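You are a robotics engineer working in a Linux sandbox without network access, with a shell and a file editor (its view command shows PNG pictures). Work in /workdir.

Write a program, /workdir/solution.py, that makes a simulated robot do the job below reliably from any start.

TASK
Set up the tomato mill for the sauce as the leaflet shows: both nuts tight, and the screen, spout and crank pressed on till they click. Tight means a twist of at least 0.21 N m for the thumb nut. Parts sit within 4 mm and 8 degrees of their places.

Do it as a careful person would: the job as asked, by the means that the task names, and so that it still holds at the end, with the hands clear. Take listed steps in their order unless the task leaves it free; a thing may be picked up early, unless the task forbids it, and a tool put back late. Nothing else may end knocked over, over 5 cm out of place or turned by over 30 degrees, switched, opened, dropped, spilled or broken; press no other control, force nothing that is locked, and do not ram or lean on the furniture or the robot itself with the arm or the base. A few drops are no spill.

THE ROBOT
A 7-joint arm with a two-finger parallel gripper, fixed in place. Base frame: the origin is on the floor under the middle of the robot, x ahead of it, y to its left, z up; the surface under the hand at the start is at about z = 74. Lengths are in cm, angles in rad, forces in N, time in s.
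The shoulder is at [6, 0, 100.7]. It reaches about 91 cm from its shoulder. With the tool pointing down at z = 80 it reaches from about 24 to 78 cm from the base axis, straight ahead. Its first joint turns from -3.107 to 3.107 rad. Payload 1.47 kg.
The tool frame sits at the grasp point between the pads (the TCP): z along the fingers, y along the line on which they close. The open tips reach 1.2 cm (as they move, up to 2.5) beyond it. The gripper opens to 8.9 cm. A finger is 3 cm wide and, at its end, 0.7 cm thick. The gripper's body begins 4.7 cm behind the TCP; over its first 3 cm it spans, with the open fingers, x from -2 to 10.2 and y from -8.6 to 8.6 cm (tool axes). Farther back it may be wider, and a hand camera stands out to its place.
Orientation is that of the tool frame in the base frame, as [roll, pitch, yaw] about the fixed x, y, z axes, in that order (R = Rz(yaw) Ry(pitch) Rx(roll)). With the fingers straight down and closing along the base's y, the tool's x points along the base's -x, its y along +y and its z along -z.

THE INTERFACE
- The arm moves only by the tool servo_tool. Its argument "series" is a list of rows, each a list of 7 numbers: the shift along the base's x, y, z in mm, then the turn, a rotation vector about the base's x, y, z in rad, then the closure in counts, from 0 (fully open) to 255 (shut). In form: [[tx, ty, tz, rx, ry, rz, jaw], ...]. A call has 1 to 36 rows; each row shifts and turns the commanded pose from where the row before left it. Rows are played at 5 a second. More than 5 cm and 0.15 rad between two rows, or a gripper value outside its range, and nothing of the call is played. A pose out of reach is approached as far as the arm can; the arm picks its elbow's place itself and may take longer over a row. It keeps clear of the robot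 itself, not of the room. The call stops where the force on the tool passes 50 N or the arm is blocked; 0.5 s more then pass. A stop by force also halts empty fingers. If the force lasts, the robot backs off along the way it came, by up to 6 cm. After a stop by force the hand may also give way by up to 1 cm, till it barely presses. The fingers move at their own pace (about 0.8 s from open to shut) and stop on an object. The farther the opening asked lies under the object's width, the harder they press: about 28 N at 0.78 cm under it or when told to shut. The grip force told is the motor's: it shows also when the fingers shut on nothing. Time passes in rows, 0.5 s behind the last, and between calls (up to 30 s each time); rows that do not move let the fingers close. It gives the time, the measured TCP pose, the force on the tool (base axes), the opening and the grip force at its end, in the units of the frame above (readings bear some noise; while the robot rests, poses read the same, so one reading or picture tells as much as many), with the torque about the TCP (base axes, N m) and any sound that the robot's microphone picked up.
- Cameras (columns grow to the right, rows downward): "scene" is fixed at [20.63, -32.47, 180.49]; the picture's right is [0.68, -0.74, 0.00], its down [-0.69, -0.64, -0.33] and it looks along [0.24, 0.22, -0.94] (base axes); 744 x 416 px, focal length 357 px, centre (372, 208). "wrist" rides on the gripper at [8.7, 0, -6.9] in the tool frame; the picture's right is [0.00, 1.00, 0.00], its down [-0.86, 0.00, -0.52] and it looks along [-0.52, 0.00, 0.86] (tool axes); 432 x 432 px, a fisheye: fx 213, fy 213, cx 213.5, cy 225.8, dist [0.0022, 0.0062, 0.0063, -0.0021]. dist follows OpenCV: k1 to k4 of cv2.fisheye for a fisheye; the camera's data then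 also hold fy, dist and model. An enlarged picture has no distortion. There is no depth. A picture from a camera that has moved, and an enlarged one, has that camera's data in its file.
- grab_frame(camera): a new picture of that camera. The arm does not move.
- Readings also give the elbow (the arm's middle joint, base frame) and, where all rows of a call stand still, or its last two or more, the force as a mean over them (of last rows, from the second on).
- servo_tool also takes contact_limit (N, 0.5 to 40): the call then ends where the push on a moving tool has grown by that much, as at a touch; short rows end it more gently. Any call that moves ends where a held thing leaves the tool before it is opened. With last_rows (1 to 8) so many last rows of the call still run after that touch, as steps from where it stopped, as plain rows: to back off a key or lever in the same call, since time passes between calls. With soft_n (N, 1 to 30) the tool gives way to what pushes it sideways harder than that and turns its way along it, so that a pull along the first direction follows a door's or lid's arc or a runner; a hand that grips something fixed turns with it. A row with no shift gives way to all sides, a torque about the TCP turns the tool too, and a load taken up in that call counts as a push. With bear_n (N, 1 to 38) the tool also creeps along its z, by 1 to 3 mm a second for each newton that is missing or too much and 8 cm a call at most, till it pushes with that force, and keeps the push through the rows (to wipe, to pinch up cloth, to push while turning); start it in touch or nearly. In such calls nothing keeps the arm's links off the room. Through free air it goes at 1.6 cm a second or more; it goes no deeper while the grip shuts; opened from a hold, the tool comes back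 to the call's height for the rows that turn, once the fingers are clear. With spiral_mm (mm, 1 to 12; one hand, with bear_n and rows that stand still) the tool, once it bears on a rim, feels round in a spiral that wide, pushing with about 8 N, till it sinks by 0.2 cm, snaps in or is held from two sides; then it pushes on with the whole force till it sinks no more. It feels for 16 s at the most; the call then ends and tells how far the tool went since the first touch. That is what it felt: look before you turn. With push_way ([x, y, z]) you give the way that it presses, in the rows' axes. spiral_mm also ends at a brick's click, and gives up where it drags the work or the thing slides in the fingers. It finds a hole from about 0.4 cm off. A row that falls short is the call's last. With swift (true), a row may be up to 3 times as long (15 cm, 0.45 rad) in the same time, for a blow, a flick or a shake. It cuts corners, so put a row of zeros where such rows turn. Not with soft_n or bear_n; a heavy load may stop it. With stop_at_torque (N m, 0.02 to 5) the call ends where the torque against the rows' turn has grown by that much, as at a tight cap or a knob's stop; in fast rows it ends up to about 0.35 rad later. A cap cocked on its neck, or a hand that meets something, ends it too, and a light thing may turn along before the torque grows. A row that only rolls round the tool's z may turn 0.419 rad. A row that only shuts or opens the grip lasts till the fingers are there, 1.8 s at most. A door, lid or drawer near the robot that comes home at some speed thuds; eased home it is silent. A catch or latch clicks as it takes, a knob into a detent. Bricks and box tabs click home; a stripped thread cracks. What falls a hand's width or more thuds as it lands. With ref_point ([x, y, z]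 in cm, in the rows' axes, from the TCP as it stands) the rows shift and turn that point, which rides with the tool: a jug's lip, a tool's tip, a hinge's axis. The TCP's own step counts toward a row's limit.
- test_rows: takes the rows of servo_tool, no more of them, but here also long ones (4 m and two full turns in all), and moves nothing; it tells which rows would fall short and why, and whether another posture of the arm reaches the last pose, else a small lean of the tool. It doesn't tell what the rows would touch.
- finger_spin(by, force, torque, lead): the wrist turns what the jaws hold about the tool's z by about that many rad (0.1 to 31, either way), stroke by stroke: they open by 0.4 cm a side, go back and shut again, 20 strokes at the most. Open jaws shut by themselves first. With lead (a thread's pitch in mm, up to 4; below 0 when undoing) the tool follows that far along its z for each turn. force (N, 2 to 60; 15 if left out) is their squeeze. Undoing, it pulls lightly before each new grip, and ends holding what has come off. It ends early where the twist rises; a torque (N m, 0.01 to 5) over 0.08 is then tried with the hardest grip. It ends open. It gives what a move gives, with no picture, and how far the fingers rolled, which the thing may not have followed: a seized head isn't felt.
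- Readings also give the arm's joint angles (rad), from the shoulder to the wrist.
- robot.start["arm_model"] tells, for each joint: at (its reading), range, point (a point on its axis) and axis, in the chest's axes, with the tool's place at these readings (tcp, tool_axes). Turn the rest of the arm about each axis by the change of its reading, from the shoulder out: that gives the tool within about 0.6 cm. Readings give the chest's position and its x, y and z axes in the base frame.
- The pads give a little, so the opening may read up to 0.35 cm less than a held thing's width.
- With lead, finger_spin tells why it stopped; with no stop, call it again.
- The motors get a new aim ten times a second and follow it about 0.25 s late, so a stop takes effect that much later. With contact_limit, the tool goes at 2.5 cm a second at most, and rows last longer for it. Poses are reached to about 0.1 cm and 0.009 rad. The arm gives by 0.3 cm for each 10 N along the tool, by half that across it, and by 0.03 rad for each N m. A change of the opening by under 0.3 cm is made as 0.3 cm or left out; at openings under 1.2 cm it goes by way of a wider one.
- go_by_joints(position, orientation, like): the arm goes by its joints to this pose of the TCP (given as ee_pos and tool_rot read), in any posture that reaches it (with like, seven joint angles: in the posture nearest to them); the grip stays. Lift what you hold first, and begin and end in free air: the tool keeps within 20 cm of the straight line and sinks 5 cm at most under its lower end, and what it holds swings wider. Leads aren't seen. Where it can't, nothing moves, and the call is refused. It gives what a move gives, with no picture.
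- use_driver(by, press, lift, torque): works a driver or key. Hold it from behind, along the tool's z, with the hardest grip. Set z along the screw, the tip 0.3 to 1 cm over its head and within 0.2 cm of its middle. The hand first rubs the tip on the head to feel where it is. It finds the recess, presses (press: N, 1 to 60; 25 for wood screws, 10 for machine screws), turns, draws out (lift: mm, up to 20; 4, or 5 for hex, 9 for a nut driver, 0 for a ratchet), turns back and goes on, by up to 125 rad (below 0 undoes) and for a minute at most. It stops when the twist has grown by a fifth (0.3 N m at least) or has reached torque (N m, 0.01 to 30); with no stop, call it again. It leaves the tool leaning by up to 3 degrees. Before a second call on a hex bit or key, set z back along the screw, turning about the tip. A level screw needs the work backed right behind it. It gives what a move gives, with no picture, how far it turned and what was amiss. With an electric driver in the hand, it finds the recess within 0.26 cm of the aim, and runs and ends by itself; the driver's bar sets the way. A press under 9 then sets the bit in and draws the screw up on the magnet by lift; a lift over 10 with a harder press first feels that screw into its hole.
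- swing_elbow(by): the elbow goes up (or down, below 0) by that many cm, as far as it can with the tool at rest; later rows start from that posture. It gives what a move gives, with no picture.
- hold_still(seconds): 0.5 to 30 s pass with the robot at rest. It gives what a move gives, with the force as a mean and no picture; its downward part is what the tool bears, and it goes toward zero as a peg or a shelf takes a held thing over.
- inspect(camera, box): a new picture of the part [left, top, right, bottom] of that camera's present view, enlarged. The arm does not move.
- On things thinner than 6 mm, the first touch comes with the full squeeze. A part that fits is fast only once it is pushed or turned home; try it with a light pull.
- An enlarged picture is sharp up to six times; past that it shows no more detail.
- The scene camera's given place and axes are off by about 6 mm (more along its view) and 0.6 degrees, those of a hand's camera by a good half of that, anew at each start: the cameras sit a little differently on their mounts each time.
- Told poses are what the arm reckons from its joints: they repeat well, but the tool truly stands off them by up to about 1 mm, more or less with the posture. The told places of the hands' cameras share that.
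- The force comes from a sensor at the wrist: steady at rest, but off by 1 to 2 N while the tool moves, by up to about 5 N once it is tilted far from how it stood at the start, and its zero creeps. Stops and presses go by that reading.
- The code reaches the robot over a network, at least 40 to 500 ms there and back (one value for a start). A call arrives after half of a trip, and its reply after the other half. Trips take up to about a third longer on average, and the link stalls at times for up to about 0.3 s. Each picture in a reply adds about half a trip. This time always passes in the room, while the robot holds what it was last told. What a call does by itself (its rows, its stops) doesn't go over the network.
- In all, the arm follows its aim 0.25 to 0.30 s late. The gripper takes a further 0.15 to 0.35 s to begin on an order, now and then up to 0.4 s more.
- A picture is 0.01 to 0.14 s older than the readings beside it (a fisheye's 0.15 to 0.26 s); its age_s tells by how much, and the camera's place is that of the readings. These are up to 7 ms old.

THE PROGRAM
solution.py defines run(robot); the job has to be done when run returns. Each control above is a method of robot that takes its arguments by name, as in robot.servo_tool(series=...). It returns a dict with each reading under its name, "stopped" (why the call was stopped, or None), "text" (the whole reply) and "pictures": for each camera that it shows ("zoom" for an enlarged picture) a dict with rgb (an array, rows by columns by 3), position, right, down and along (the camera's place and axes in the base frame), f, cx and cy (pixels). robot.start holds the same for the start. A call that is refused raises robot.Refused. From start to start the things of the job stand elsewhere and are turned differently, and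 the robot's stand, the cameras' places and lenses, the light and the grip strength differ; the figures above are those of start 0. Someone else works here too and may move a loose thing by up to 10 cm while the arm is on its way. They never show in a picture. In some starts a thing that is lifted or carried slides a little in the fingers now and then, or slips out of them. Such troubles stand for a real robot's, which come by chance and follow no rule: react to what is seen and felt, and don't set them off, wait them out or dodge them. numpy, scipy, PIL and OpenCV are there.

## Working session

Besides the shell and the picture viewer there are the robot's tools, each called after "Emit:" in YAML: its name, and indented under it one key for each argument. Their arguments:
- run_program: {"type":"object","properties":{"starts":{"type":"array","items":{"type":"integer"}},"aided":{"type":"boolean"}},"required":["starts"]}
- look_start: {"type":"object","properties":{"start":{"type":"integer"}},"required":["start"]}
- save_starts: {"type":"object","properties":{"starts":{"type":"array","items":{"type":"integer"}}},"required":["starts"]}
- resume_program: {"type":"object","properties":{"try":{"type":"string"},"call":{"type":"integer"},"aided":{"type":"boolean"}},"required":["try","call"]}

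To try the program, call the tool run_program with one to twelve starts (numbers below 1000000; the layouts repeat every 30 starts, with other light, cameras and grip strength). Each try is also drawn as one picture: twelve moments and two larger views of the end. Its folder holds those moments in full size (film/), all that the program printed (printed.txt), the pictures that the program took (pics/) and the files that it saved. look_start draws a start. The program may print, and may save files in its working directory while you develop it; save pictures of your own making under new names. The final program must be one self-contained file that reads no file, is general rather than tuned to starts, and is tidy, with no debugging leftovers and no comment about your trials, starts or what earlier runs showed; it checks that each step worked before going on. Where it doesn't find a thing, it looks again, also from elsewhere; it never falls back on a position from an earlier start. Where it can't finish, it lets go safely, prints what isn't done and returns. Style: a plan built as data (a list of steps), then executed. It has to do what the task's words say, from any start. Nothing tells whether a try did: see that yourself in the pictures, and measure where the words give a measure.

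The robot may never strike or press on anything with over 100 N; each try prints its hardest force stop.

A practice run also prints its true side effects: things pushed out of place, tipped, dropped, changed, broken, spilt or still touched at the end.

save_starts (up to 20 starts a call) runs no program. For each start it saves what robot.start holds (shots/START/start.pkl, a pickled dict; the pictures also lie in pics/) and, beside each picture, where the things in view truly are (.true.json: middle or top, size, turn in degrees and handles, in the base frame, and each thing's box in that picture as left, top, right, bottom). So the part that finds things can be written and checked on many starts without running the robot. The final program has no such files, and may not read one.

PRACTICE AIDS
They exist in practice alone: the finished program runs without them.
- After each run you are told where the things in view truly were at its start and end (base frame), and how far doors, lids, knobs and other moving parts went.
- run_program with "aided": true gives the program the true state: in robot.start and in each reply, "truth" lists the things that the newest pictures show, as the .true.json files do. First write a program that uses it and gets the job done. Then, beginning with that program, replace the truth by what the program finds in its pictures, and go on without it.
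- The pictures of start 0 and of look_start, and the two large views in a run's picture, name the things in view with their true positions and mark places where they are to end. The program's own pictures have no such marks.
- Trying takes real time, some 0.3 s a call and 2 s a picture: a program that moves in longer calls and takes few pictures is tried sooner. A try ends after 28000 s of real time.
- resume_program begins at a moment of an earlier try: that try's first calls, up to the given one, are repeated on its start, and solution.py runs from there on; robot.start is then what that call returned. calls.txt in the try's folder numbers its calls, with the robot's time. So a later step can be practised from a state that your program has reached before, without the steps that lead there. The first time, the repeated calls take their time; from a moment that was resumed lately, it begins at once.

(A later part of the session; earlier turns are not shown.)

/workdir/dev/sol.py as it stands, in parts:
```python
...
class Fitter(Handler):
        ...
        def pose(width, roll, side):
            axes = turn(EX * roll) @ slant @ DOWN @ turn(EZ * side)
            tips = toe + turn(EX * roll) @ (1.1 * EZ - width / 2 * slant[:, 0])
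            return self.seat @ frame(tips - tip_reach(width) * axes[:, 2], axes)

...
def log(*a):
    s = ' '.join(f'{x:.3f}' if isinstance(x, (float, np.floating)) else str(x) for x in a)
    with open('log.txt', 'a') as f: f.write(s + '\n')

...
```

Emit:
run_program:
  starts: [1000,1001,1002,1003,1004,1005,1006,1007,1008,1009,1010,1011]
  aided: true

```text
start 1000: the program ran to its end; ended at 791 s after 380 calls; force stops 0; side effects: none; picture: runs/051_start1000/film.png
truly, at the start (base frame, cm): mill housing middle [61.8, 32.5, 78.3], turned -58.0 degrees; mill worm middle [71.5, -30.1, 79.0], turned -21.0 degrees; spacer bush middle [39.3, 19.9, 77.0], turned -112.0 degrees; hopper middle [48.6, -42.0, 77.7], turned -75.0 degrees; tomato pusher middle [33.9, -4.7, 79.4], turned -130.0 degrees; pulp bowl middle [42.4, -25.2, 76.5], turned 138.0 degrees; skin cup middle [47.2, -15.6, 76.5], turned 135.0 degrees; thumb nut middle [39.9, -10.2, 75.0], turned 99.0 degrees; thumb nut middle [36.2, -15.2, 75.0], turned 43.0 degrees; cone screen middle [62.0, -28.0, 79.1], turned 80.0 degrees; skin spout middle [65.4, -39.4, 79.0], turned 95.0 degrees; mill crank middle [40.7, 28.4, 77.1], turned -9.0 degrees
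truly, at the end (base frame, cm): mill housing middle [52.7, 5.9, 87.4], turned -77.0 degrees; mill worm middle [71.5, -30.1, 79.0], turned 20.0 degrees; spacer bush middle [39.3, 19.9, 77.0], turned -112.0 degrees; hopper middle [48.6, -42.0, 77.7], turned -75.0 degrees; tomato pusher middle [33.9, -4.7, 79.4], turned -130.0 degrees; pulp bowl middle [55.3, -3.5, 77.9], turned 171.0 degrees; skin cup middle [57.8, -12.9, 77.9], turned 106.0 degrees; thumb nut middle [67.3, -17.3, 75.0], turned 61.0 degrees; thumb nut middle [36.2, -15.2, 75.0], turned 43.0 degrees; cone screen middle [62.0, -28.0, 79.1], turned 80.0 degrees; skin spout middle [65.4, -39.4, 79.0], turned 98.0 degrees; mill crank middle [40.7, 28.4, 77.1], turned -9.0 degrees; drying rack middle [67.3, -31.9, 76.3], turned -73.0 degrees; leaflet middle [82.7, 6.9, 87.3], turned -83.0 degrees
housing: the housing is not seen in the hand
housing: the arm was stopped on its way: the held thing left the tool; the commanded pose is now the measured one
far nut: the far nut has slipped out of the fingers
far nut: no grip on the far nut is in reach
far nut: the far nut is not where it was
far nut: no grip on the far nut is in reach
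far nut: no grip on the far nut is in reach
far nut: no grip on the far nut is in reach
far nut: no grip on the far nut is in reach
Stopped: the far nut could not be fitted. Not done: far nut, near nut, worm, screen, spout, bush, crank, hopper, pusher.

start 1001: the program ran to its end; ended at 925 s after 431 calls; force stops 0; side effects: none; picture: runs/051_start1001/film.png
truly, at the start (base frame, cm): mill housing middle [18.7, 62.0, 78.3], turned -19.0 degrees; mill worm middle [75.7, 32.4, 79.0], turned 23.0 degrees; spacer bush middle [19.3, 44.7, 77.0], turned -25.0 degrees; hopper middle [68.4, 9.8, 77.7], turned -23.0 degrees; tomato pusher middle [38.9, 28.2, 79.4], turned -145.0 degrees; pulp bowl middle [51.8, 18.8, 76.5], turned -20.0 degrees; skin cup middle [28.9, 35.6, 76.5], turned -179.0 degrees; thumb nut middle [49.3, 29.3, 75.0], turned -141.0 degrees; thumb nut middle [31.2, 60.3, 75.0], turned -12.0 degrees; cone screen middle [67.3, 27.4, 79.1], turned 124.0 degrees; skin spout middle [77.7, 21.4, 79.0], turned 139.0 degrees; mill crank middle [10.9, 46.6, 77.1], turned 78.0 degrees
truly, at the end (base frame, cm): mill housing middle [38.2, 46.4, 87.4], turned -115.0 degrees; mill worm middle [75.7, 32.4, 79.0], turned 23.0 degrees; spacer bush middle [19.3, 44.7, 77.0], turned -25.0 degrees; hopper middle [68.4, 9.8, 77.7], turned -23.0 degrees; tomato pusher middle [38.9, 28.2, 79.4], turned -145.0 degrees; pulp bowl middle [46.6, 41.6, 77.9], turned 21.0 degrees; skin cup middle [55.0, 36.8, 77.9], turned 122.0 degrees; thumb nut middle [41.9, 50.9, 84.7], turned -100.0 degrees; thumb nut middle [55.9, 55.0, 75.0], turned 163.0 degrees; cone screen middle [67.3, 27.4, 79.1], turned 124.0 degrees; skin spout middle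 [77.7, 21.4, 79.0], turned 139.0 degrees; mill crank middle [10.9, 46.6, 77.1], turned 78.0 degrees; leaflet middle [58.6, 69.6, 87.3], turned -30.0 degrees; drying rack middle [73.9, 28.2, 76.3], turned -30.0 degrees
bowl: the bowl has slipped out of the fingers
far nut: the far nut is not where it was
near nut: the near nut has slipped out of the fingers
near nut: the near nut is not where it was
near nut: the near nut is not where it was
near nut: the near nut is not where it was
near nut: the near nut is not where it was
near nut: the near nut is not where it was
near nut: the near nut is not where it was
Stopped: the near nut could not be fitted. Not done: near nut, worm, screen, spout, bush, crank, hopper, pusher.

start 1002: the program ran to its end; ended at 1566 s after 771 calls; force stops 0; side effects: none; picture: runs/051_start1002/film.png
truly, at the start (base frame, cm): mill housing middle [22.7, 63.6, 78.3], turned -60.0 degrees; mill worm middle [76.6, 35.2, 79.0], turned 25.0 degrees; spacer bush middle [16.2, 48.5, 77.0], turned -16.0 degrees; hopper middle [69.0, 9.7, 77.7], turned -30.0 degrees; tomato pusher middle [39.8, 29.1, 79.4], turned 97.0 degrees; pulp bowl middle [53.6, 17.5, 76.5], turned -25.0 degrees; skin cup middle [30.1, 27.2, 76.5], turned 20.0 degrees; thumb nut middle [25.5, 43.5, 75.0], turned -80.0 degrees; thumb nut middle [42.0, 22.4, 75.0], turned -155.0 degrees; cone screen middle [68.4, 29.9, 79.1], turned 126.0 degrees; skin spout middle [79.0, 24.4, 79.0], turned 141.0 degrees; mill crank middle [7.6, 49.0, 77.1], turned 87.0 degrees
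truly, at the end (base frame, cm): mill housing middle [38.1, 46.5, 87.4], turned 79.0 degrees; mill worm middle [40.6, 45.0, 86.5], turned 58.0 degrees; spacer bush middle [33.0, 49.4, 86.5], turned 26.0 degrees; hopper middle [66.4, 22.8, 78.2], turned 39.0 degrees; tomato pusher middle [39.5, 28.2, 79.4], turned 102.0 degrees; pulp bowl middle [46.6, 41.5, 77.9], turned 6.0 degrees; skin cup middle [54.9, 36.7, 77.9], turned 82.0 degrees; thumb nut middle [36.1, 40.8, 84.7], turned 80.0 degrees; thumb nut middle [41.9, 50.9, 84.7], turned -115.0 degrees; cone screen middle [46.9, 41.4, 86.6], turned 63.0 degrees; skin spout middle [53.0, 37.9, 86.6], turned -120.0 degrees; mill crank middle [28.7, 51.9, 83.1], turned -73.0 degrees; drying rack middle [75.0, 31.0, 76.3], turned -28.0 degrees; cooking grate middle [87.8, 1.3, 75.3], turned -20.0 degrees
cup: the cup has slipped out of the fingers
far nut: the far nut has slipped out of the fingers
hopper: the hopper has slipped out of the fingers
hopper: no grip on the hopper is in reach
hopper: no grip on the hopper is in reach
hopper: no grip on the hopper is in reach
hopper: no grip on the hopper is in reach
hopper: no grip on the hopper is in reach
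hopper: no grip on the hopper is in reach
Stopped: the hopper could not be fitted. Not done: hopper, pusher.

start 1003: the program ran to its end; ended at 1404 s after 645 calls; force stops 0; side effects: none; picture: runs/051_start1003/film.png
truly, at the start (base frame, cm): mill housing middle [57.9, 39.2, 78.3], turned -64.0 degrees; mill worm middle [77.7, -23.7, 79.0], turned -29.0 degrees; spacer bush middle [38.7, 29.2, 77.0], turned -87.0 degrees; hopper middle [55.7, -34.9, 77.7], turned -75.0 degrees; tomato pusher middle [45.2, 13.1, 79.4], turned -169.0 degrees; pulp bowl middle [49.7, -14.5, 76.5], turned -63.0 degrees; skin cup middle [44.1, 1.7, 76.5], turned -60.0 degrees; thumb nut middle [59.7, 23.1, 75.0], turned -100.0 degrees; thumb nut middle [46.6, 24.5, 75.0], turned -162.0 degrees; cone screen middle [68.6, -20.3, 79.1], turned 72.0 degrees; skin spout middle [70.4, -32.1, 79.0], turned 87.0 degrees; mill crank middle [36.5, 37.5, 77.1], turned 15.0 degrees; drying rack middle [73.4, -24.9, 76.3], turned -81.0 degrees
truly, at the end (base frame, cm): mill housing middle [59.8, 13.0, 87.4], turned 85.0 degrees; mill worm middle [60.5, 10.3, 86.5], turned 12.0 degrees; spacer bush middle [58.2, 18.7, 86.5], turned -6.0 degrees; hopper middle [55.7, -34.9, 77.7], turned -75.0 degrees; tomato pusher middle [45.2, 13.1, 79.4], turned -169.0 degrees; pulp bowl middle [62.3, 3.6, 77.9], turned -35.0 degrees; skin cup middle [64.8, -5.7, 77.9], turned -105.0 degrees; thumb nut middle [54.4, 10.4, 84.7], turned 157.0 degrees; thumb nut middle [65.6, 13.4, 84.7], turned 172.0 degrees; cone screen middle [62.5, 3.3, 86.6], turned 24.0 degrees; skin spout middle [64.4, -3.6, 86.6], turned 16.0 degrees; mill crank middle [39.8, 39.7, 75.6],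 turned 27.0 degrees; crank rest middle [37.0, 35.2, 75.2], turned -75.0 degrees
bowl: the bowl is not where it was
near nut: the near nut has slipped out of the fingers
spout: the spout has slipped out of the fingers
crank: the crank has slipped out of the fingers
crank: no grip on the crank is in reach
crank: no grip on the crank is in reach
crank: no grip on the crank is in reach
crank: no grip on the crank is in reach
crank: no grip on the crank is in reach
crank: no grip on the crank is in reach
Stopped: the crank could not be fitted. Not done: crank, hopper, pusher.

start 1004: the program ran to its end; ended at 1322 s after 574 calls; force stops 0; side effects: none; picture: runs/051_start1004/film.png
truly, at the start (base frame, cm): mill housing middle [27.7, 61.6, 78.3], turned 1.0 degrees; mill worm middle [76.9, 33.6, 79.0], turned 17.0 degrees; spacer bush middle [15.6, 51.7, 77.0], turned -29.0 degrees; hopper middle [69.0, 9.7, 77.7], turned -30.0 degrees; tomato pusher middle [34.8, 30.2, 79.4], turned 7.0 degrees; pulp bowl middle [54.0, 17.7, 76.5], turned -30.0 degrees; skin cup middle [42.7, 29.6, 76.5], turned 157.0 degrees; thumb nut middle [24.9, 48.5, 75.0], turned -35.0 degrees; thumb nut middle [30.0, 47.0, 75.0], turned -92.0 degrees; cone screen middle [68.1, 29.4, 79.1], turned 118.0 degrees; skin spout middle [77.9, 22.5, 79.0], turned 133.0 degrees; mill crank middle [7.4, 54.2, 77.1], turned 73.0 degrees; crank rest middle [9.7, 53.4, 75.2], turned -17.0 degrees
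truly, at the end (base frame, cm): mill housing middle [38.1, 46.4, 87.4], turned 68.0 degrees; mill worm middle [40.6, 45.0, 86.5], turned 57.0 degrees; spacer bush middle [30.7, 48.6, 75.0], turned 42.0 degrees; hopper middle [69.0, 9.7, 77.7], turned -30.0 degrees; tomato pusher middle [34.8, 30.2, 79.4], turned 7.0 degrees; pulp bowl middle [46.5, 41.6, 77.9], turned 0.0 degrees; skin cup middle [55.0, 36.7, 77.9], turned 112.0 degrees; thumb nut middle [41.9, 50.9, 84.7], turned -25.0 degrees; thumb nut middle [36.1, 40.8, 84.7], turned -3.0 degrees; cone screen middle [46.9, 41.4, 86.6], turned -120.0 degrees; skin spout middle [53.1, 37.9, 86.6], turned -120.0 degrees; mill crank middle [7.4, 54.2, 77.1], turned 73.0 degrees; crank rest middle [9.7, 53.4, 75.2], turned -17.0 degrees; leaflet middle [60.4, 69.2, 87.3], turned -30.0 degrees
housing: the housing has slipped out of the fingers
bush: the bush has slipped out of the fingers
bush: no grip on the bush is in reach
bush: no grip on the bush is in reach
bush: the bush is not where it was
bush: no grip on the bush is in reach
bush: no grip on the bush is in reach
bush: no grip on the bush is in reach
Stopped: the bush could not be fitted. Not done: bush, crank, hopper, pusher.

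start 1005: the program ran to its end; ended at 586 s after 288 calls; force stops 0; side effects: none; picture: runs/051_start1005/film.png
truly, at the start (base frame, cm): mill housing middle [11.8, 55.4, 78.3], turned -3.0 degrees; mill worm middle [71.1, 33.0, 79.0], turned 19.0 degrees; spacer bush middle [3.5, 44.9, 77.0], turned -62.0 degrees; hopper middle [62.9, 9.0, 77.7], turned -27.0 degrees; tomato pusher middle [22.3, 28.2, 79.4], turned 49.0 degrees; pulp bowl middle [44.6, 18.5, 76.5], turned -76.0 degrees; skin cup middle [32.7, 31.0, 76.5], turned 71.0 degrees; thumb nut middle [21.1, 36.6, 75.0], turned -147.0 degrees; thumb nut middle [14.9, 35.8, 75.0], turned 21.0 degrees; cone screen middle [62.4, 28.5, 79.1], turned 120.0 degrees; skin spout middle [72.3, 21.9, 79.0], turned 135.0 degrees; mill crank middle [-2.1, 51.5, 77.1], turned 40.0 degrees
truly, at the end (base frame, cm): mill housing middle [11.8, 55.4, 78.3], turned -3.0 degrees; mill worm middle [71.1, 33.0, 79.0], turned 19.0 degrees; hopper middle [62.9, 9.0, 77.7], turned -27.0 degrees; tomato pusher middle [22.3, 28.2, 79.4], turned 49.0 degrees; pulp bowl middle [41.6, 41.6, 77.9], turned -62.0 degrees; skin cup middle [28.9, 34.4, 76.8], turned 49.0 degrees; thumb nut middle [13.7, 42.1, 75.0], turned -146.0 degrees; thumb nut middle [14.9, 35.8, 75.0], turned 21.0 degrees; cone screen middle [62.4, 28.5, 79.1], turned 120.0 degrees; skin spout middle [72.3, 21.9, 79.0], turned 135.0 degrees; crank rest middle [-0.6, 49.7, 75.2], turned -50.0 degrees; leaflet middle [55.3, 69.2, 87.3], turned -30.0 degrees
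cup: the cup did not come along
cup: the hand met something on its way to the cup
cup: the hand met something on its way to the cup
cup: the hand met something on its way to the cup
cup: the hand met something on its way to the cup
cup: the hand met something on its way to the cup
cup: the hand met something on its way to the cup
Stopped: the cup could not be fitted. Not done: cup, housing, far nut, near nut, worm, screen, spout, bush, crank, hopper, pusher.

start 1006: the program ran to its end; ended at 1298 s after 677 calls; force stops 0; side effects: none; picture: runs/051_start1006/film.png
truly, at the start (base frame, cm): mill housing middle [51.3, 28.9, 78.3], turned -72.0 degrees; mill worm middle [70.4, -31.3, 79.0], turned -19.0 degrees; spacer bush middle [31.8, 26.6, 77.0], turned -92.0 degrees; hopper middle [47.1, -43.7, 77.7], turned 48.0 degrees; tomato pusher middle [59.4, 19.5, 79.4], turned -138.0 degrees; pulp bowl middle [43.1, -20.6, 76.5], turned -179.0 degrees; skin cup middle [42.7, -4.5, 76.5], turned -50.0 degrees; thumb nut middle [37.7, 11.0, 75.0], turned -76.0 degrees; thumb nut middle [35.7, -11.3, 75.0], turned 116.0 degrees; cone screen middle [60.8, -29.5, 79.1], turned 82.0 degrees; skin spout middle [64.6, -40.9, 79.0], turned 97.0 degrees; mill crank middle [30.3, 35.1, 77.1], turned 10.0 degrees; drying rack middle [66.3, -33.3, 76.3], turned -71.0 degrees
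truly, at the end (base frame, cm): mill housing middle [52.7, 6.0, 87.4], turned 24.0 degrees; mill worm middle [53.4, 3.2, 86.5], turned -162.0 degrees; spacer bush middle [51.1, 11.7, 86.5], turned -6.0 degrees; hopper middle [53.0, 4.9, 94.0], turned 92.0 degrees; tomato pusher middle [53.1, 4.9, 95.1], turned -152.0 degrees; pulp bowl middle [55.2, -3.5, 77.9], turned -159.0 degrees; skin cup middle [57.8, -12.8, 77.9], turned -95.0 degrees; thumb nut middle [47.3, 3.3, 84.7], turned 105.0 degrees; thumb nut middle [58.5, 6.4, 84.7], turned 140.0 degrees; cone screen middle [55.4, -3.8, 86.6], turned -165.0 degrees; skin spout middle [57.2, -10.6, 86.6], turned -165.0 degrees; mill crank middle [49.8, 16.5, 83.1], turned -30.0 degrees; crank rest middle [30.6, 32.7, 75.2], turned -80.0 degrees
bowl: the bowl has slipped out of the fingers
worm: the worm has slipped out of the fingers
screen: the screen has slipped out of the fingers
hopper: the hopper has slipped out of the fingers
The mill is set up.

start 1007: the program ran to its end; ended at 1812 s after 828 calls; force stops 0; side effects: none; picture: runs/051_start1007/film.png
truly, at the start (base frame, cm): mill housing middle [14.7, 68.5, 78.3], turned -57.0 degrees; mill worm middle [71.8, 43.9, 79.0], turned 36.0 degrees; spacer bush middle [12.9, 52.6, 77.0], turned -12.0 degrees; hopper middle [61.8, 15.0, 77.7], turned -27.0 degrees; tomato pusher middle [27.6, 37.9, 79.4], turned -69.0 degrees; pulp bowl middle [44.6, 24.9, 76.5], turned 55.0 degrees; skin cup middle [28.1, 28.9, 76.5], turned -10.0 degrees; thumb nut middle [20.3, 38.3, 75.0], turned -61.0 degrees; thumb nut middle [34.3, 36.6, 75.0], turned 71.0 degrees; cone screen middle [64.7, 37.1, 79.1], turned 136.0 degrees; skin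 spout middle [76.2, 33.6, 79.0], turned 152.0 degrees; mill crank middle [4.3, 52.5, 77.1], turned 91.0 degrees; crank rest middle [6.7, 52.5, 75.2], turned 1.0 degrees
truly, at the end (base frame, cm): mill housing middle [33.1, 51.4, 87.4], turned 58.0 degrees; mill worm middle [35.6, 50.0, 86.5], turned 58.0 degrees; spacer bush middle [28.0, 54.3, 86.5], turned 27.0 degrees; hopper middle [34.1, 50.9, 94.0], turned 3.0 degrees; tomato pusher middle [34.1, 51.0, 95.1], turned -113.0 degrees; pulp bowl middle [41.5, 46.7, 77.9], turned 72.0 degrees; skin cup middle [49.9, 41.9, 77.9], turned 175.0 degrees; thumb nut middle [36.9, 55.9, 84.7], turned -65.0 degrees; thumb nut middle [31.1, 45.8, 84.7], turned 158.0 degrees; cone screen middle [41.9, 46.4, 86.6], turned -120.0 degrees; skin spout middle [48.0, 42.9, 86.6], turned -120.0 degrees; mill crank middle [23.6, 56.8, 83.1], turned -42.0 degrees; crank rest middle [6.7, 52.5, 75.2], turned 1.0 degrees; leaflet middle [52.8, 74.7, 87.3], turned -27.0 degrees
cup: the cup has slipped out of the fingers
cup: the cup did not go home
near nut: the near nut has slipped out of the fingers
screen: the screen has slipped out of the fingers
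crank: the crank has slipped out of the fingers
The mill is set up.

start 1008: the program ran to its end; ended at 1836 s after 819 calls; force stops 0; side effects: none; picture: runs/051_start1008/film.png
truly, at the start (base frame, cm): mill housing middle [47.3, 52.4, 78.3], turned -37.0 degrees; mill worm middle [77.4, 2.0, 79.0], turned -10.0 degrees; spacer bush middle [36.5, 58.8, 77.0], turned -57.0 degrees; hopper middle [48.4, -11.7, 77.7], turned -67.0 degrees; tomato pusher middle [39.1, 23.7, 79.4], turned 110.0 degrees; pulp bowl middle [42.2, 6.4, 76.5], turned -68.0 degrees; skin cup middle [35.6, 33.2, 76.5], turned -126.0 degrees; thumb nut middle [34.5, 19.5, 75.0], turned 155.0 degrees; thumb nut middle [53.6, 45.2, 75.0], turned -169.0 degrees; cone screen middle [67.6, 2.3, 79.1], turned 91.0 degrees; skin spout middle [73.2, -8.4, 79.0], turned 106.0 degrees; mill crank middle [30.4, 64.9, 77.1], turned 45.0 degrees; crank rest middle [32.1, 63.2, 75.2], turned -45.0 degrees
truly, at the end (base frame, cm): 
cup: the cup has slipped out of the fingers
screen: the screen has slipped out of the fingers
hopper: the hopper has slipped out of the fingers
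hopper: no grip on the hopper is in reach
hopper: no grip on the hopper is in reach
hopper: no grip on the hopper is in reach
hopper: no grip on the hopper is in reach
hopper: no grip on the hopper is in reach
hopper: no grip on the hopper is in reach
Stopped: the hopper could not be fitted. Not done: hopper, pusher.

start 1009: the program ran to its end; ended at 576 s after 322 calls; force stops 0; side effects: none; picture: runs/051_start1009/film.png
truly, at the start (base frame, cm): mill housing middle [20.9, 64.7, 78.3], turned -55.0 degrees; mill worm middle [70.7, 37.4, 79.0], turned 23.0 degrees; spacer bush middle [5.4, 51.7, 77.0], turned -38.0 degrees; hopper middle [64.4, 14.6, 77.7], turned -19.0 degrees; tomato pusher middle [29.3, 28.9, 79.4], turned 80.0 degrees; pulp bowl middle [49.3, 24.1, 76.5], turned -9.0 degrees; skin cup middle [38.1, 33.0, 76.5], turned 4.0 degrees; thumb nut middle [22.8, 41.9, 75.0], turned -140.0 degrees; thumb nut middle [16.9, 40.9, 75.0], turned -43.0 degrees; cone screen middle [62.3, 32.4, 79.1], turned 124.0 degrees; skin spout middle [72.7, 26.4, 79.0], turned 139.0 degrees; mill crank middle [-2.3, 55.5, 77.1], turned 64.0 degrees
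truly, at the end (base frame, cm): mill housing middle [33.1, 51.4, 87.4], turned -30.0 degrees; mill worm middle [70.7, 37.4, 79.0], turned 23.0 degrees; spacer bush middle [5.4, 51.7, 77.0], turned -38.0 degrees; hopper middle [64.4, 14.6, 77.7], turned -19.0 degrees; tomato pusher middle [29.3, 28.9, 79.4], turned 80.0 degrees; pulp bowl middle [41.6, 46.6, 77.9], turned -7.0 degrees; skin cup middle [50.0, 41.8, 77.9], turned -41.0 degrees; thumb nut middle [24.6, 40.9, 75.3], turned -111.0 degrees; thumb nut middle [16.9, 40.9, 75.0], turned -43.0 degrees; cone screen middle [62.3, 32.4, 79.1], turned 124.0 degrees; skin spout middle [72.7, 26.4, 79.0], turned 139.0 degrees; mill crank middle [-2.3, 55.5, 77.1], turned 64.0 degrees; crank rest middle [-0.2, 54.4, 75.2], turned -26.0 degrees
bowl: the bowl has slipped out of the fingers
housing: the housing did not come along
far nut: the far nut has slipped out of the fingers
far nut: no grip on the far nut is in reach
far nut: no grip on the far nut is in reach
far nut: no grip on the far nut is in reach
far nut: no grip on the far nut is in reach
far nut: no grip on the far nut is in reach
far nut: no grip on the far nut is in reach
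Stopped: the far nut could not be fitted. Not done: far nut, near nut, worm, screen, spout, bush, crank, hopper, pusher.

start 1010: the program ran to its end; ended at 508 s after 254 calls; force stops 0; side effects: none; picture: runs/051_start1010/film.png
truly, at the start (base frame, cm): mill housing middle [23.0, 67.9, 78.3], turned -9.0 degrees; mill worm middle [75.9, 39.8, 79.0], turned 29.0 degrees; spacer bush middle [8.6, 47.2, 77.0], turned -76.0 degrees; hopper middle [70.1, 16.4, 77.7], turned 1.0 degrees; tomato pusher middle [34.5, 38.1, 79.4], turned 22.0 degrees; pulp bowl middle [53.3, 24.1, 76.5], turned -40.0 degrees; skin cup middle [42.8, 36.0, 76.5], turned -99.0 degrees; thumb nut middle [28.7, 30.8, 75.0], turned 110.0 degrees; thumb nut middle [33.1, 70.0, 75.0], turned 173.0 degrees; cone screen middle [68.2, 33.9, 79.1], turned 130.0 degrees; skin spout middle [79.2, 29.2, 79.0], turned 145.0 degrees; mill crank middle [4.8, 55.0, 77.1], turned 27.0 degrees
truly, at the end (base frame, cm): mill housing middle [23.0, 67.9, 78.3], turned -9.0 degrees; mill worm middle [75.9, 39.8, 79.0], turned 72.0 degrees; spacer bush middle [8.6, 47.2, 77.0], turned -76.0 degrees; hopper middle [70.1, 16.4, 77.7], turned 1.0 degrees; tomato pusher middle [34.5, 38.1, 79.4], turned 22.0 degrees; pulp bowl middle [60.3, 38.6, 79.4], turned -143.0 degrees; skin cup middle [42.8, 36.0, 76.5], turned -99.0 degrees; thumb nut middle [28.7, 30.8, 75.0], turned 110.0 degrees; thumb nut middle [33.1, 70.0, 75.0], turned 173.0 degrees; cone screen middle [68.2, 33.9, 79.1], turned 130.0 degrees; skin spout middle [79.2, 29.2, 79.0], turned 84.0 degrees; mill crank middle [4.8, 55.0, 77.1], turned 27.0 degrees; drying rack middle [74.6, 35.5, 76.3], turned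 -23.0 degrees; leaflet middle [60.4, 74.2, 87.3], turned -30.0 degrees
bowl: the bowl has slipped out of the fingers
bowl: no grip on the bowl is in reach
bowl: no grip on the bowl is in reach
bowl: no grip on the bowl is in reach
bowl: no grip on the bowl is in reach
bowl: no grip on the bowl is in reach
bowl: no grip on the bowl is in reach
Stopped: the bowl could not be fitted. Not done: bowl, cup, housing, far nut, near nut, worm, screen, spout, bush, crank, hopper, pusher.

start 1011: the program ran to its end; ended at 1413 s after 691 calls; force stops 0; side effects: none; picture: runs/051_start1011/film.png
truly, at the start (base frame, cm): mill housing middle [59.1, 39.0, 78.3], turned -65.0 degrees; mill worm middle [77.8, -22.6, 79.0], turned -24.0 degrees; spacer bush middle [38.5, 29.6, 77.0], turned -84.0 degrees; hopper middle [55.1, -35.8, 77.7], turned -67.0 degrees; tomato pusher middle [41.0, 13.9, 79.4], turned 19.0 degrees; pulp bowl middle [48.4, -18.4, 76.5], turned -52.0 degrees; skin cup middle [49.2, 4.4, 76.5], turned 100.0 degrees; thumb nut middle [41.6, 22.1, 75.0], turned 140.0 degrees; thumb nut middle [54.4, -9.1, 75.0], turned 22.0 degrees; cone screen middle [68.4, -20.0, 79.1], turned 77.0 degrees; skin spout middle [71.2, -31.6, 79.0], turned 92.0 degrees; mill crank middle [35.9, 37.8, 77.1], turned 18.0 degrees; crank rest middle [36.6, 35.5, 75.2], turned -72.0 degrees
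truly, at the end (base frame, cm): mill housing middle [59.8, 13.0, 87.4], turned 25.0 degrees; mill worm middle [60.8, 9.5, 86.5], turned 13.0 degrees; spacer bush middle [58.2, 18.7, 86.5], turned 14.0 degrees; hopper middle [55.1, -35.8, 77.7], turned -67.0 degrees; tomato pusher middle [41.0, 13.9, 79.4], turned 19.0 degrees; pulp bowl middle [62.4, 3.6, 77.9], turned -20.0 degrees; skin cup middle [64.8, -5.7, 77.9], turned 56.0 degrees; thumb nut middle [54.4, 10.4, 84.7], turned 51.0 degrees; thumb nut middle [65.6, 13.4, 84.7], turned 51.0 degrees; cone screen middle [62.5, 3.2, 86.6], turned 16.0 degrees; skin spout middle [64.4, -3.6, 86.6], turned -165.0 degrees; mill crank middle [63.1, 21.1, 75.8], turned -26.0 degrees; leaflet middle [90.7, 15.6, 87.3], turned -77.0 degrees; crank rest middle [37.0, 35.0, 75.2], turned -72.0 degrees
near nut: the near nut has slipped out of the fingers
near nut: no grip on the near nut is in reach
bush: the bush is not where it was
bush: the bush has slipped out of the fingers
crank: the crank has slipped out of the fingers
crank: no grip on the crank is in reach
crank: no grip on the crank is in reach
crank: no grip on the crank is in reach
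crank: no grip on the crank is in reach
crank: the crank is not seen in its place
crank: no grip on the crank is in reach
Stopped: the crank could not be fitted. Not done: crank, hopper, pusher.
```

```bash
cd /workdir/runs; for r in 051_*; do echo "--- $r"; grep "PLANNED\|DROPPED\|RUMMAGE\|PARKED" $r/log.txt | cut -c1-190 | sed 's/np.float64//g' | uniq | head -9; done; ls 051_start1000/trouble* 
```

```text
--- 051_start1000
PLANNED {'spout': 0.02, 'housing': -0.4, 'far nut': 0.79, 'near nut': 0.85}
DROPPED housing -0.400 [63.52 31.1  82.52] [([62.3, 33.3, 78.4], 90)]
RUMMAGE housing [53.58  8.93 77.  ] 1517 [0.22 0.22 0.23 0.25]
DROPPED far nut 0.790 [58.74  5.36 99.3 ] [([67.3, -17.3, 75.0], 180), ([36.2, -15.2, 75.0], 0)]
--- 051_start1001
PLANNED {'screen': -0.07, 'near nut': 0.2, 'bowl': 0.08, 'pusher': -0.09}
DROPPED bowl 0.080 [52.09 17.71 84.3 ] [([54.0, 11.3, 76.5], 0)]
DROPPED near nut 0.200 [32.42 60.45 88.78] [([41.9, 50.9, 84.7], 0), ([55.9, 55.0, 75.0], 180)]
--- 051_start1002
PLANNED {'pusher': -0.46, 'hopper': 0.18, 'cup': 0.45, 'far nut': 0.03}
DROPPED cup 0.450 [41.27 32.02 91.39] []
PARKED cup [48.36 17.16 76.8 ] yaw 60.0
DROPPED far nut 0.030 [43.19 21.69 82.43] [([25.5, 43.5, 75.0], 0), ([43.3, 23.3, 75.2], 55)]
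PARKED far nut [46. 24. 74.] yaw 0.0
DROPPED hopper 0.180 [70.21 10.87 93.45] [([66.4, 22.8, 78.2], 175)]
RUMMAGE hopper [70.21 10.89 77.  ] 346 [0.5  0.51 0.52 0.53]
--- 051_start1003
PLANNED {'pusher': -0.37, 'crank': -0.07, 'near nut': 0.29, 'hopper': 0.77}
DROPPED near nut 0.290 [60.14 22.71 93.74] [([46.3, 41.6, 75.3], 90), ([65.6, 13.4, 84.7], 0)]
DROPPED crank -0.070 [42.2  36.38 83.41] [([39.8, 39.7, 75.6], 90)]
--- 051_start1004
PLANNED {'housing': 0.33, 'pusher': 0.75, 'hopper': -0.18, 'bush': 0.63}
DROPPED housing 0.330 [29.91 61.99 92.56] [([27.8, 62.0, 78.3], 90)]
DROPPED bush 0.630 [23.61 53.4  86.19] [([30.7, 48.6, 75.0], 90)]
--- 051_start1005
PLANNED {'near nut': 0.25, 'housing': 0.14, 'bush': 0.43, 'hopper': 0.5}
--- 051_start1006
PLANNED {'worm': -0.35, 'bowl': 0.38, 'hopper': -0.08, 'screen': -0.45}
DROPPED bowl 0.380 [ 48.01 -17.17  89.16] [([46.5, -19.4, 76.5], 0)]
DROPPED worm -0.350 [ 69.14 -27.17  84.14] [([70.2, -30.9, 79.0], 90)]
DROPPED screen -0.450 [ 57.6  -24.07  83.81] [([60.9, -29.4, 79.0], 91)]
DROPPED hopper -0.080 [ 46.34 -42.64  80.55] [([48.6, -47.1, 77.7], 53)]
--- 051_start1007
PLANNED {'cup': 0.77, 'crank': 0.63, 'near nut': -0.01, 'screen': 0.54}
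DROPPED cup 0.770 [50.57 42.84 88.89] [([48.8, 41.7, 78.3], 71)]
PARKED cup [42.   31.99 74.  ] yaw 0.0
DROPPED near nut -0.010 [34.18 37.88 81.  ] [([36.9, 55.9, 84.7], 0), ([35.5, 35.0, 75.3], 90)]
DROPPED screen 0.540 [52.26 40.65 87.06] [([60.2, 38.3, 77.5], 103)]
RUMMAGE screen [56.47 38.81 77.  ] 373 [0.25 0.25 0.25 0.29]
PARKED crank [21.   47.49 75.2 ] yaw 0.0
DROPPED crank 0.630 [ 15.28  55.11 100.81] [([20.8, 67.7, 75.2], 90)]
PARKED crank [21.   47.49 75.2 ] yaw 0.0
--- 051_start1008
PLANNED {'pusher': 0.85, 'screen': 0.69, 'cup': 0.28, 'hopper': 0.71}
DROPPED cup 0.280 [40.18 32.57 89.2 ] [([40.4, 16.8, 76.5], 0)]
RUMMAGE cup [40.19 32.56 77.  ] 165 [0.38 0.38 0.38 0.4 ]
DROPPED screen 0.690 [60.76 16.07 87.24] [([64.8, 7.4, 77.6], 104)]
RUMMAGE screen [62.26 11.73 77.  ] 373 [0.32 0.32 0.33 0.35]
PARKED crank [34.85 44.53 75.2 ] yaw 30.0
DROPPED hopper 0.710 [57.13 13.46 95.35] []
RUMMAGE hopper [57.1  13.55 77.  ] 346 [0.59 0.6  0.62 0.65]
--- 051_start1009
PLANNED {'far nut': -0.48, 'hopper': -0.13, 'bowl': -0.47, 'crank': -0.25}
DROPPED bowl -0.470 [50.46 23.9  78.66] [([50.6, 21.7, 76.5], 0)]
DROPPED far nut -0.480 [21.43 41.88 78.58] [([24.6, 40.9, 75.3], 90), ([16.9, 40.9, 75.0], 0)]
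--- 051_start1010
PLANNED {'bowl': 0.74, 'housing': -0.23, 'far nut': 0.83, 'spout': 0.07}
DROPPED bowl 0.740 [48.71 43.25 88.04] [([60.3, 38.6, 79.4], 96)]
RUMMAGE bowl [48.7  43.25 77.  ] 194 [0.45 0.45 0.45 0.47]
--- 051_start1011
PLANNED {'bush': 0.12, 'near nut': -0.26, 'crank': -0.09, 'hopper': 0.33}
DROPPED near nut -0.260 [40.36 21.75 79.73] [([43.6, 27.2, 75.3], 90), ([65.6, 13.4, 84.7], 0)]
DROPPED bush 0.120 [40.1  28.49 87.13] [([39.4, 29.0, 77.0], 80)]
DROPPED crank -0.090 [42.37 34.21 83.19] [([40.8, 38.0, 76.6], 103)]
PARKED crank [50.34 25.53 75.2 ] yaw -30.0
051_start1000/trouble133.jpg
051_start1000/trouble137.jpg
051_start1000/trouble225.jpg
051_start1000/trouble247.jpg
051_start1000/trouble264.jpg
051_start1000/trouble302.jpg
051_start1000/trouble315.jpg
051_start1000/trouble328.jpg
051_start1000/trouble377.jpg
```

```bash
cd /workdir/runs; cat > ../dev/tr <<'E'
#!/bin/bash
# tr RUN [n]: the lines before each trouble
grep -B${2:-4} "^TROUBLE" /workdir/runs/$1/log.txt | grep -v "^--" | sed 's/ T \[[^]]*\]//; s/the commanded pose.*//' | cut -c1-${3:-170}
E
chmod +x ../dev/tr; ../dev/tr 051_start1005 7 | head -34; echo ======; ../dev/tr 051_start1009 5 | sed -n 7,22p; echo =====; ../dev/tr 051_start1000 9 | head -22
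```

```text
  #93 servo t205 r747 [-0.04 -0.02 -5.59] {'contact_limit': 5} [32.74 30.9  83.4 ] F [ 0.  -0.7 -0.2] w 8.880 0.200  
 fit20 cup share 0.83 [32.72 30.89 73.98] yaw 0.1 moved [ 0.03  0.06 -0.  ] [ 0.16 -0.21  0.01]  n1 first 0.83
  #95 servo t207 r750 [0. 0. 0.]  [32.75 30.91 83.43] F [ 0.1 -0.7 -0.2] w 7.390 0.000  mean force: [0.02, -0.77, -0.24]
  #96 servo t209 r752 [ 0.01  0.04 -4.5 ] {'contact_limit': 5} [32.75 30.88 78.88] F [-0.4 -0.2 -0.5] w 7.390 0.000  
  #97 servo t211 r754 [0. 0. 0.]  [32.74 30.87 78.89] F [-0.3 -0.3 -0.4] w 5.450 28.000  mean force: [-0.39, -0.2, -0.39]
  #98 servo t214 r759 [-0.01 -0.    6.  ] {'contact_limit': 15} [32.75 30.85 84.96] F [-0.4 -0.3 -0.1] w 4.390 0.100  stopped in row 12: the held thing left the tool; 
  #99 servo t218 r762 [ 0.01  0.   -6.06] {'contact_limit': 4} [32.73 30.85 78.83] F [ 0.  -0.3 -0.5] w 0.000 22.500  
TROUBLE the cup did not come along
  #123 go_by t274 r860   [20.36 44.71 87.41] F [0.  0.2 0.2] w 7.390 0.100 [ 1.55  0.62 -0.03  1.57 -0.51  1.67  2.31] 
  #124 hold_ t276 r861  {'seconds': 0.5} [20.38 44.7  87.44] F [0.4 0.3 0.8] w 7.390 0.100  mean force: [0.46, 0.39, 0.74]
 fit23 cup share 0.69 [30.74 32.59 76.54] yaw 140.4 moved [-0.03 -0.01 -0.08] [-0.01 -0.15  0.1 ]  n1 first 0.69
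  #126 servo t281 r866 [ 5.09 -6.43 -6.97] {'contact_limit': 5} [25.49 38.34 80.42] F [0.  0.3 1.3] w 7.390 0.200  
 fit24 cup share 0.46 [30.7  32.63 76.55] yaw 140.7 moved [ 0.06 -0.01  0.02] [ 0.02  0.27 -0.01]  n1 first 0.46
  #128 servo t282 r867 [0. 0. 0.]  [25.47 38.37 80.44] F [-0.1  0.3  1.2] w 7.390 0.100  mean force: [-0.05, 0.34, 1.24]
  #129 servo t285 r869 [ 2.09 -2.63 -2.92] {'contact_limit': 5} [26.8  36.75 78.51] F [-0.8  0.3  1.5] w 7.390 0.000  stopped in row 8: the force on the tool changed by a
TROUBLE the hand met something on its way to the cup
  #145 go_by t314 r902   [20.24 44.99 87.34] F [0.3 0.4 0.9] w 7.390 0.100 [ 1.55  0.63 -0.03  1.54 -0.51  1.68  2.3 ] 
  #146 hold_ t315 r903  {'seconds': 0.5} [20.27 44.96 87.36] F [0.2 0.4 0.8] w 7.390 0.100  mean force: [0.2, 0.36, 0.84]
 fit26 cup share 0.70 [30.71 32.62 76.52] yaw 141.3 moved [ 0.   -0.03  0.06] [-0.05 -0.47  0.25]  n1 first 0.70
  #148 servo t320 r908 [ 5.19 -6.59 -6.91] {'contact_limit': 5} [25.59 38.34 80.55] F [0.1 0.6 0.7] w 7.390 0.100  
 fit27 cup share 0.48 [30.69 32.63 76.55] yaw 141.6 moved [0.03 0.   0.03] [ 0.02  0.29 -0.  ]  n1 first 0.48
  #150 servo t322 r911 [0. 0. 0.]  [25.57 38.37 80.57] F [0.1 0.7 0.7] w 7.390 0.000  mean force: [0.1, 0.58, 0.82]
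  #151 servo t324 r912 [ 2.1  -2.66 -2.91] {'contact_limit': 5} [26.82 36.69 78.81] F [-0.9  0.5  2. ] w 7.390 0.000  stopped in row 8: the force on the tool changed by a
TROUBLE the hand met something on its way to the cup
  #212 go_by t452 r1072   [20.35 44.91 87.44] F [-0.1  0.9  0.9] w 7.390 0.100 [ 1.56  0.63 -0.04  1.55 -0.51  1.68  2.31] 
  #213 hold_ t453 r1073  {'seconds': 0.5} [20.37 44.88 87.46] F [0.1 0.7 1. ] w 7.390 0.100  mean force: [0.19, 0.82, 1.08]
 fit36 cup share 0.70 [30.78 32.6  76.52] yaw 145.9 moved [-0.06 -0.03 -0.01] [-0.04 -0.19  0.15]  n1 first 0.70
  #215 servo t459 r1078 [ 5.19 -6.51 -6.97] {'contact_limit': 5} [25.68 38.25 80.45] F [-0.2  0.6  1.2] w 7.390 0.100  
 fit37 cup share 0.47 [30.69 32.63 76.58] yaw 146.5 moved [0.08 0.03 0.06] [ 0.04  0.29 -0.05]  n1 first 0.47
  #217 servo t460 r1080 [0. 0. 0.]  [25.65 38.26 80.46] F [-0.2  0.6  1. ] w 7.390 0.100  mean force: [-0.13, 0.59, 1.04]
  #218 servo t462 r1082 [ 2.05 -2.65 -2.88] {'contact_limit': 5} [26.85 36.79 78.71] F [-1.1  0.4  1.4] w 7.390 0.000  stopped in row 8: the force on the tool changed by 
TROUBLE the hand met something on its way to the cup
  #234 go_by t491 r1114   [20.36 44.87 87.47] F [0.  0.2 0.9] w 7.390 0.100 [ 1.55  0.62 -0.03  1.55 -0.51  1.68  2.3 ] 
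  #235 hold_ t492 r1115  {'seconds': 0.5} [20.38 44.86 87.48] F [0.2 0.4 0.8] w 7.390 0.100  mean force: [0.15, 0.47, 0.76]
======
  #149 servo t269 r834 [0. 0. 0.]  [21.54 63.81 83.24] F [-0.1  0.   0.2] w 7.600 0.100  mean force: [-0.19, 0.04, 0.17]
  #150 servo t272 r836 [-0.02  0.06 -4.48] {'contact_limit': 5} [21.53 63.83 78.75] F [-0.4  0.2  0.1] w 7.600 0.000  
  #151 servo t274 r840 [0. 0. 0.]  [21.49 63.9  78.8 ] F [ 0.1 -0.8  0.2] w 5.600 27.500  mean force: [-0.26, -0.34, 0.56]
  #152 servo t277 r846 [ 0. -0.  6.] {'contact_limit': 15} [21.41 63.88 82.99] F [ 0.   0.5 -1.7] w 4.670 26.900  stopped in row 10: the held thing left the tool; 
  #153 servo t278 r848 [-0.    0.   -4.26] {'contact_limit': 4} [21.43 63.94 82.82] F [ 0.5  0.4 -1.4] w 4.640 26.000  stopped in row 3: the force on the tool changed by 
TROUBLE the housing did not come along
  #203 servo t353 r949 [ 0.   0.  -2.4]  [22.69 41.94 80.42] F [-0.5  0.2  0.1] w 2.750 28.400  
  #204 servo t355 r951 [-1.25 -0.09  1.  ]  [21.42 41.88 81.39] F [-0.4  0.4  0. ] w 3.970 0.100  
  #205 servo t356 r952 [0. 0. 0.]  [21.44 41.88 81.39] F [-0.2  0.5 -0.2] w 0.000 23.000  mean force: [-0.36, 0.42, -0.04]
  #206 hold_ t359 r953  {'seconds': 2} [21.44 41.88 81.38] F [-0.5  0.4  0. ] w 0.000 22.200  mean force: [-0.38, 0.45, -0.07]
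DROPPED far nut -0.480 [21.43 41.88 78.58] [([24.6, 40.9, 75.3], 90), ([16.9, 40.9, 75.0], 0)]
TROUBLE the far nut has slipped out of the fingers
  #224 go_by t384 r980   [22.87 42.96 96.62] F [-0.4  0.3  0.1] w 8.870 0.100 [ 1.11 -0.08 -0.01  2.17  0.28  0.99 -1.39] 
  #225 hold_ t385 r981  {'seconds': 0.5} [22.84 42.95 96.61] F [-0.6  0.1  0.2] w 8.870 0.000  mean force: [-0.45, 0.29, 0.17]
  #227 go_by t389 r984   [27.51 40.95 96.65] F [-0.6  0.3  0.1] w 8.870 0.000 [ 0.97 -0.08  0.21  2.16 -0.26  0.99  1.37] 
  #228 hold_ t390 r985  {'seconds': 0.5} [27.51 40.95 96.65] F [-0.8  0.1  0.2] w 8.870 0.100  mean force: [-0.76, 0.23, 0.18]
=====
  #125 servo t261 r825 [0. 0. 0.]  [63.57 31.12 83.63] F [-0.7 -0.4  0.2] w 4.640 28.200  mean force: [-0.16, -0.28, 0.08]
  #126 hold_ t264 r830  {'seconds': 2} [63.58 31.12 83.62] F [-0.3 -0.7 -0.3] w 4.640 28.300  mean force: [-0.08, -0.26, 0.21]
DROPPED housing -0.400 [63.52 31.1  82.52] [([62.3, 33.3, 78.4], 90)]
  #128 go_by t265 r833   [63.59 31.13 92.58] F [ 0.5 -0.2 -3.5] w 4.640 28.000 [ 0.49  0.7   0.    1.16 -0.    1.28  1.5 ] 
  #129 go_by t267 r837   [53.01  4.92 92.88] F [1.8 2.2 2.4] w 4.640 27.800 [ 0.14  0.05 -0.04  2.1   0.    0.99  1.4 ] 
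  #130 go_by t268 r839   [53.05  4.9  92.66] F [-2.9  1.9 12.9] w 4.640 27.700 [ 0.14  0.05 -0.04  2.1   0.01  0.98  1.4 ] 
  #131 hold_ t269 r841  {'seconds': 0.5} [53.07  4.91 92.63] F [-2.7  2.1 13.4] w 4.640 28.400  mean force: [-2.96, 2.04, 13.75]
 fit28 housing share 0.37 [52.91  5.73 88.81] yaw -74.1 moved [-0.83 -0.09  2.71] [ 0.79 -8.8  -0.42]  n78 first 0.27
TRUTH housing err [ 0.43 -1.93  4.38] tilt 99 c [52.3, 7.9, 88.0]
TROUBLE the housing is not seen in the hand
  #133 hold_ t276 r872  {'seconds': 0.5} [53.11  4.91 92.51] F [-2.   2.  12.2] w 4.640 28.100  mean force: [-1.32, 2.18, 11.56]
== state t134 at call 134
  #135 hold_ t278 r875  {'seconds': 0.5} [53.11  4.91 92.49] F [-0.4  2.3 10.6] w 4.640 27.900  mean force: [-1.14, 2.16, 11.19]
  #136 go_by t281 r880   [54.01  8.93 92.32] F [ 0.3  0.3 -0.1] w 0.000 21.500 [ 0.15  0.11  0.04  2.04 -0.01  1.    0.63] stopped: the held thing left the tool; 
TROUBLE the arm was stopped on its way: the held thing left the tool; 
  #216 servo t445 r1675 [ 0.05  0.02 -4.51] {'contact_limit': 5} [ 39.95 -10.25  76.77] F [ 0.4 -0.3  0.1] w 4.410 0.100  
  #217 servo t447 r1678 [0. 0. 0.]  [ 39.96 -10.26  76.84] F [ 0.5 -0.1  0.5] w 2.610 27.600  mean force: [0.44, -0.16, 0.29]
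  #218 servo t450 r1684 [-0.02 -0.    6.  ] {'contact_limit': 15} [ 39.95 -10.25  82.83] F [-0.3 -0.2 -0.6] w 2.610 27.700  
  #219 go_by t453 r1688   [ 39.92 -10.26 100.8 ] F [ 0.7 -0.2 -0.3] w 2.610 27.800 [-0.27 -0.42 -0.02  2.33 -0.01  1.23 -0.02] 
  #220 go_by t455 r1692   [ 57.55   4.79 101.11] F [ 0.1 -0.1 -0.2] w 2.610 28.000 [ 0.09  0.14  0.01  1.75 -0.01  1.26 -0.13] 
  #221 servo t457 r1695 [1.14 0.51 1.  ]  [ 58.64   5.26 102.13] F [ 0.3 -0.2 -0.3] w 3.780 0.100  heard: thud
  #222 servo t459 r1697 [0. 0. 0.]  [ 58.75   5.36 102.11] F [ 0.4 -0.2 -0.2] w 0.000 22.900  mean force: [0.31, -0.19, -0.25]
```

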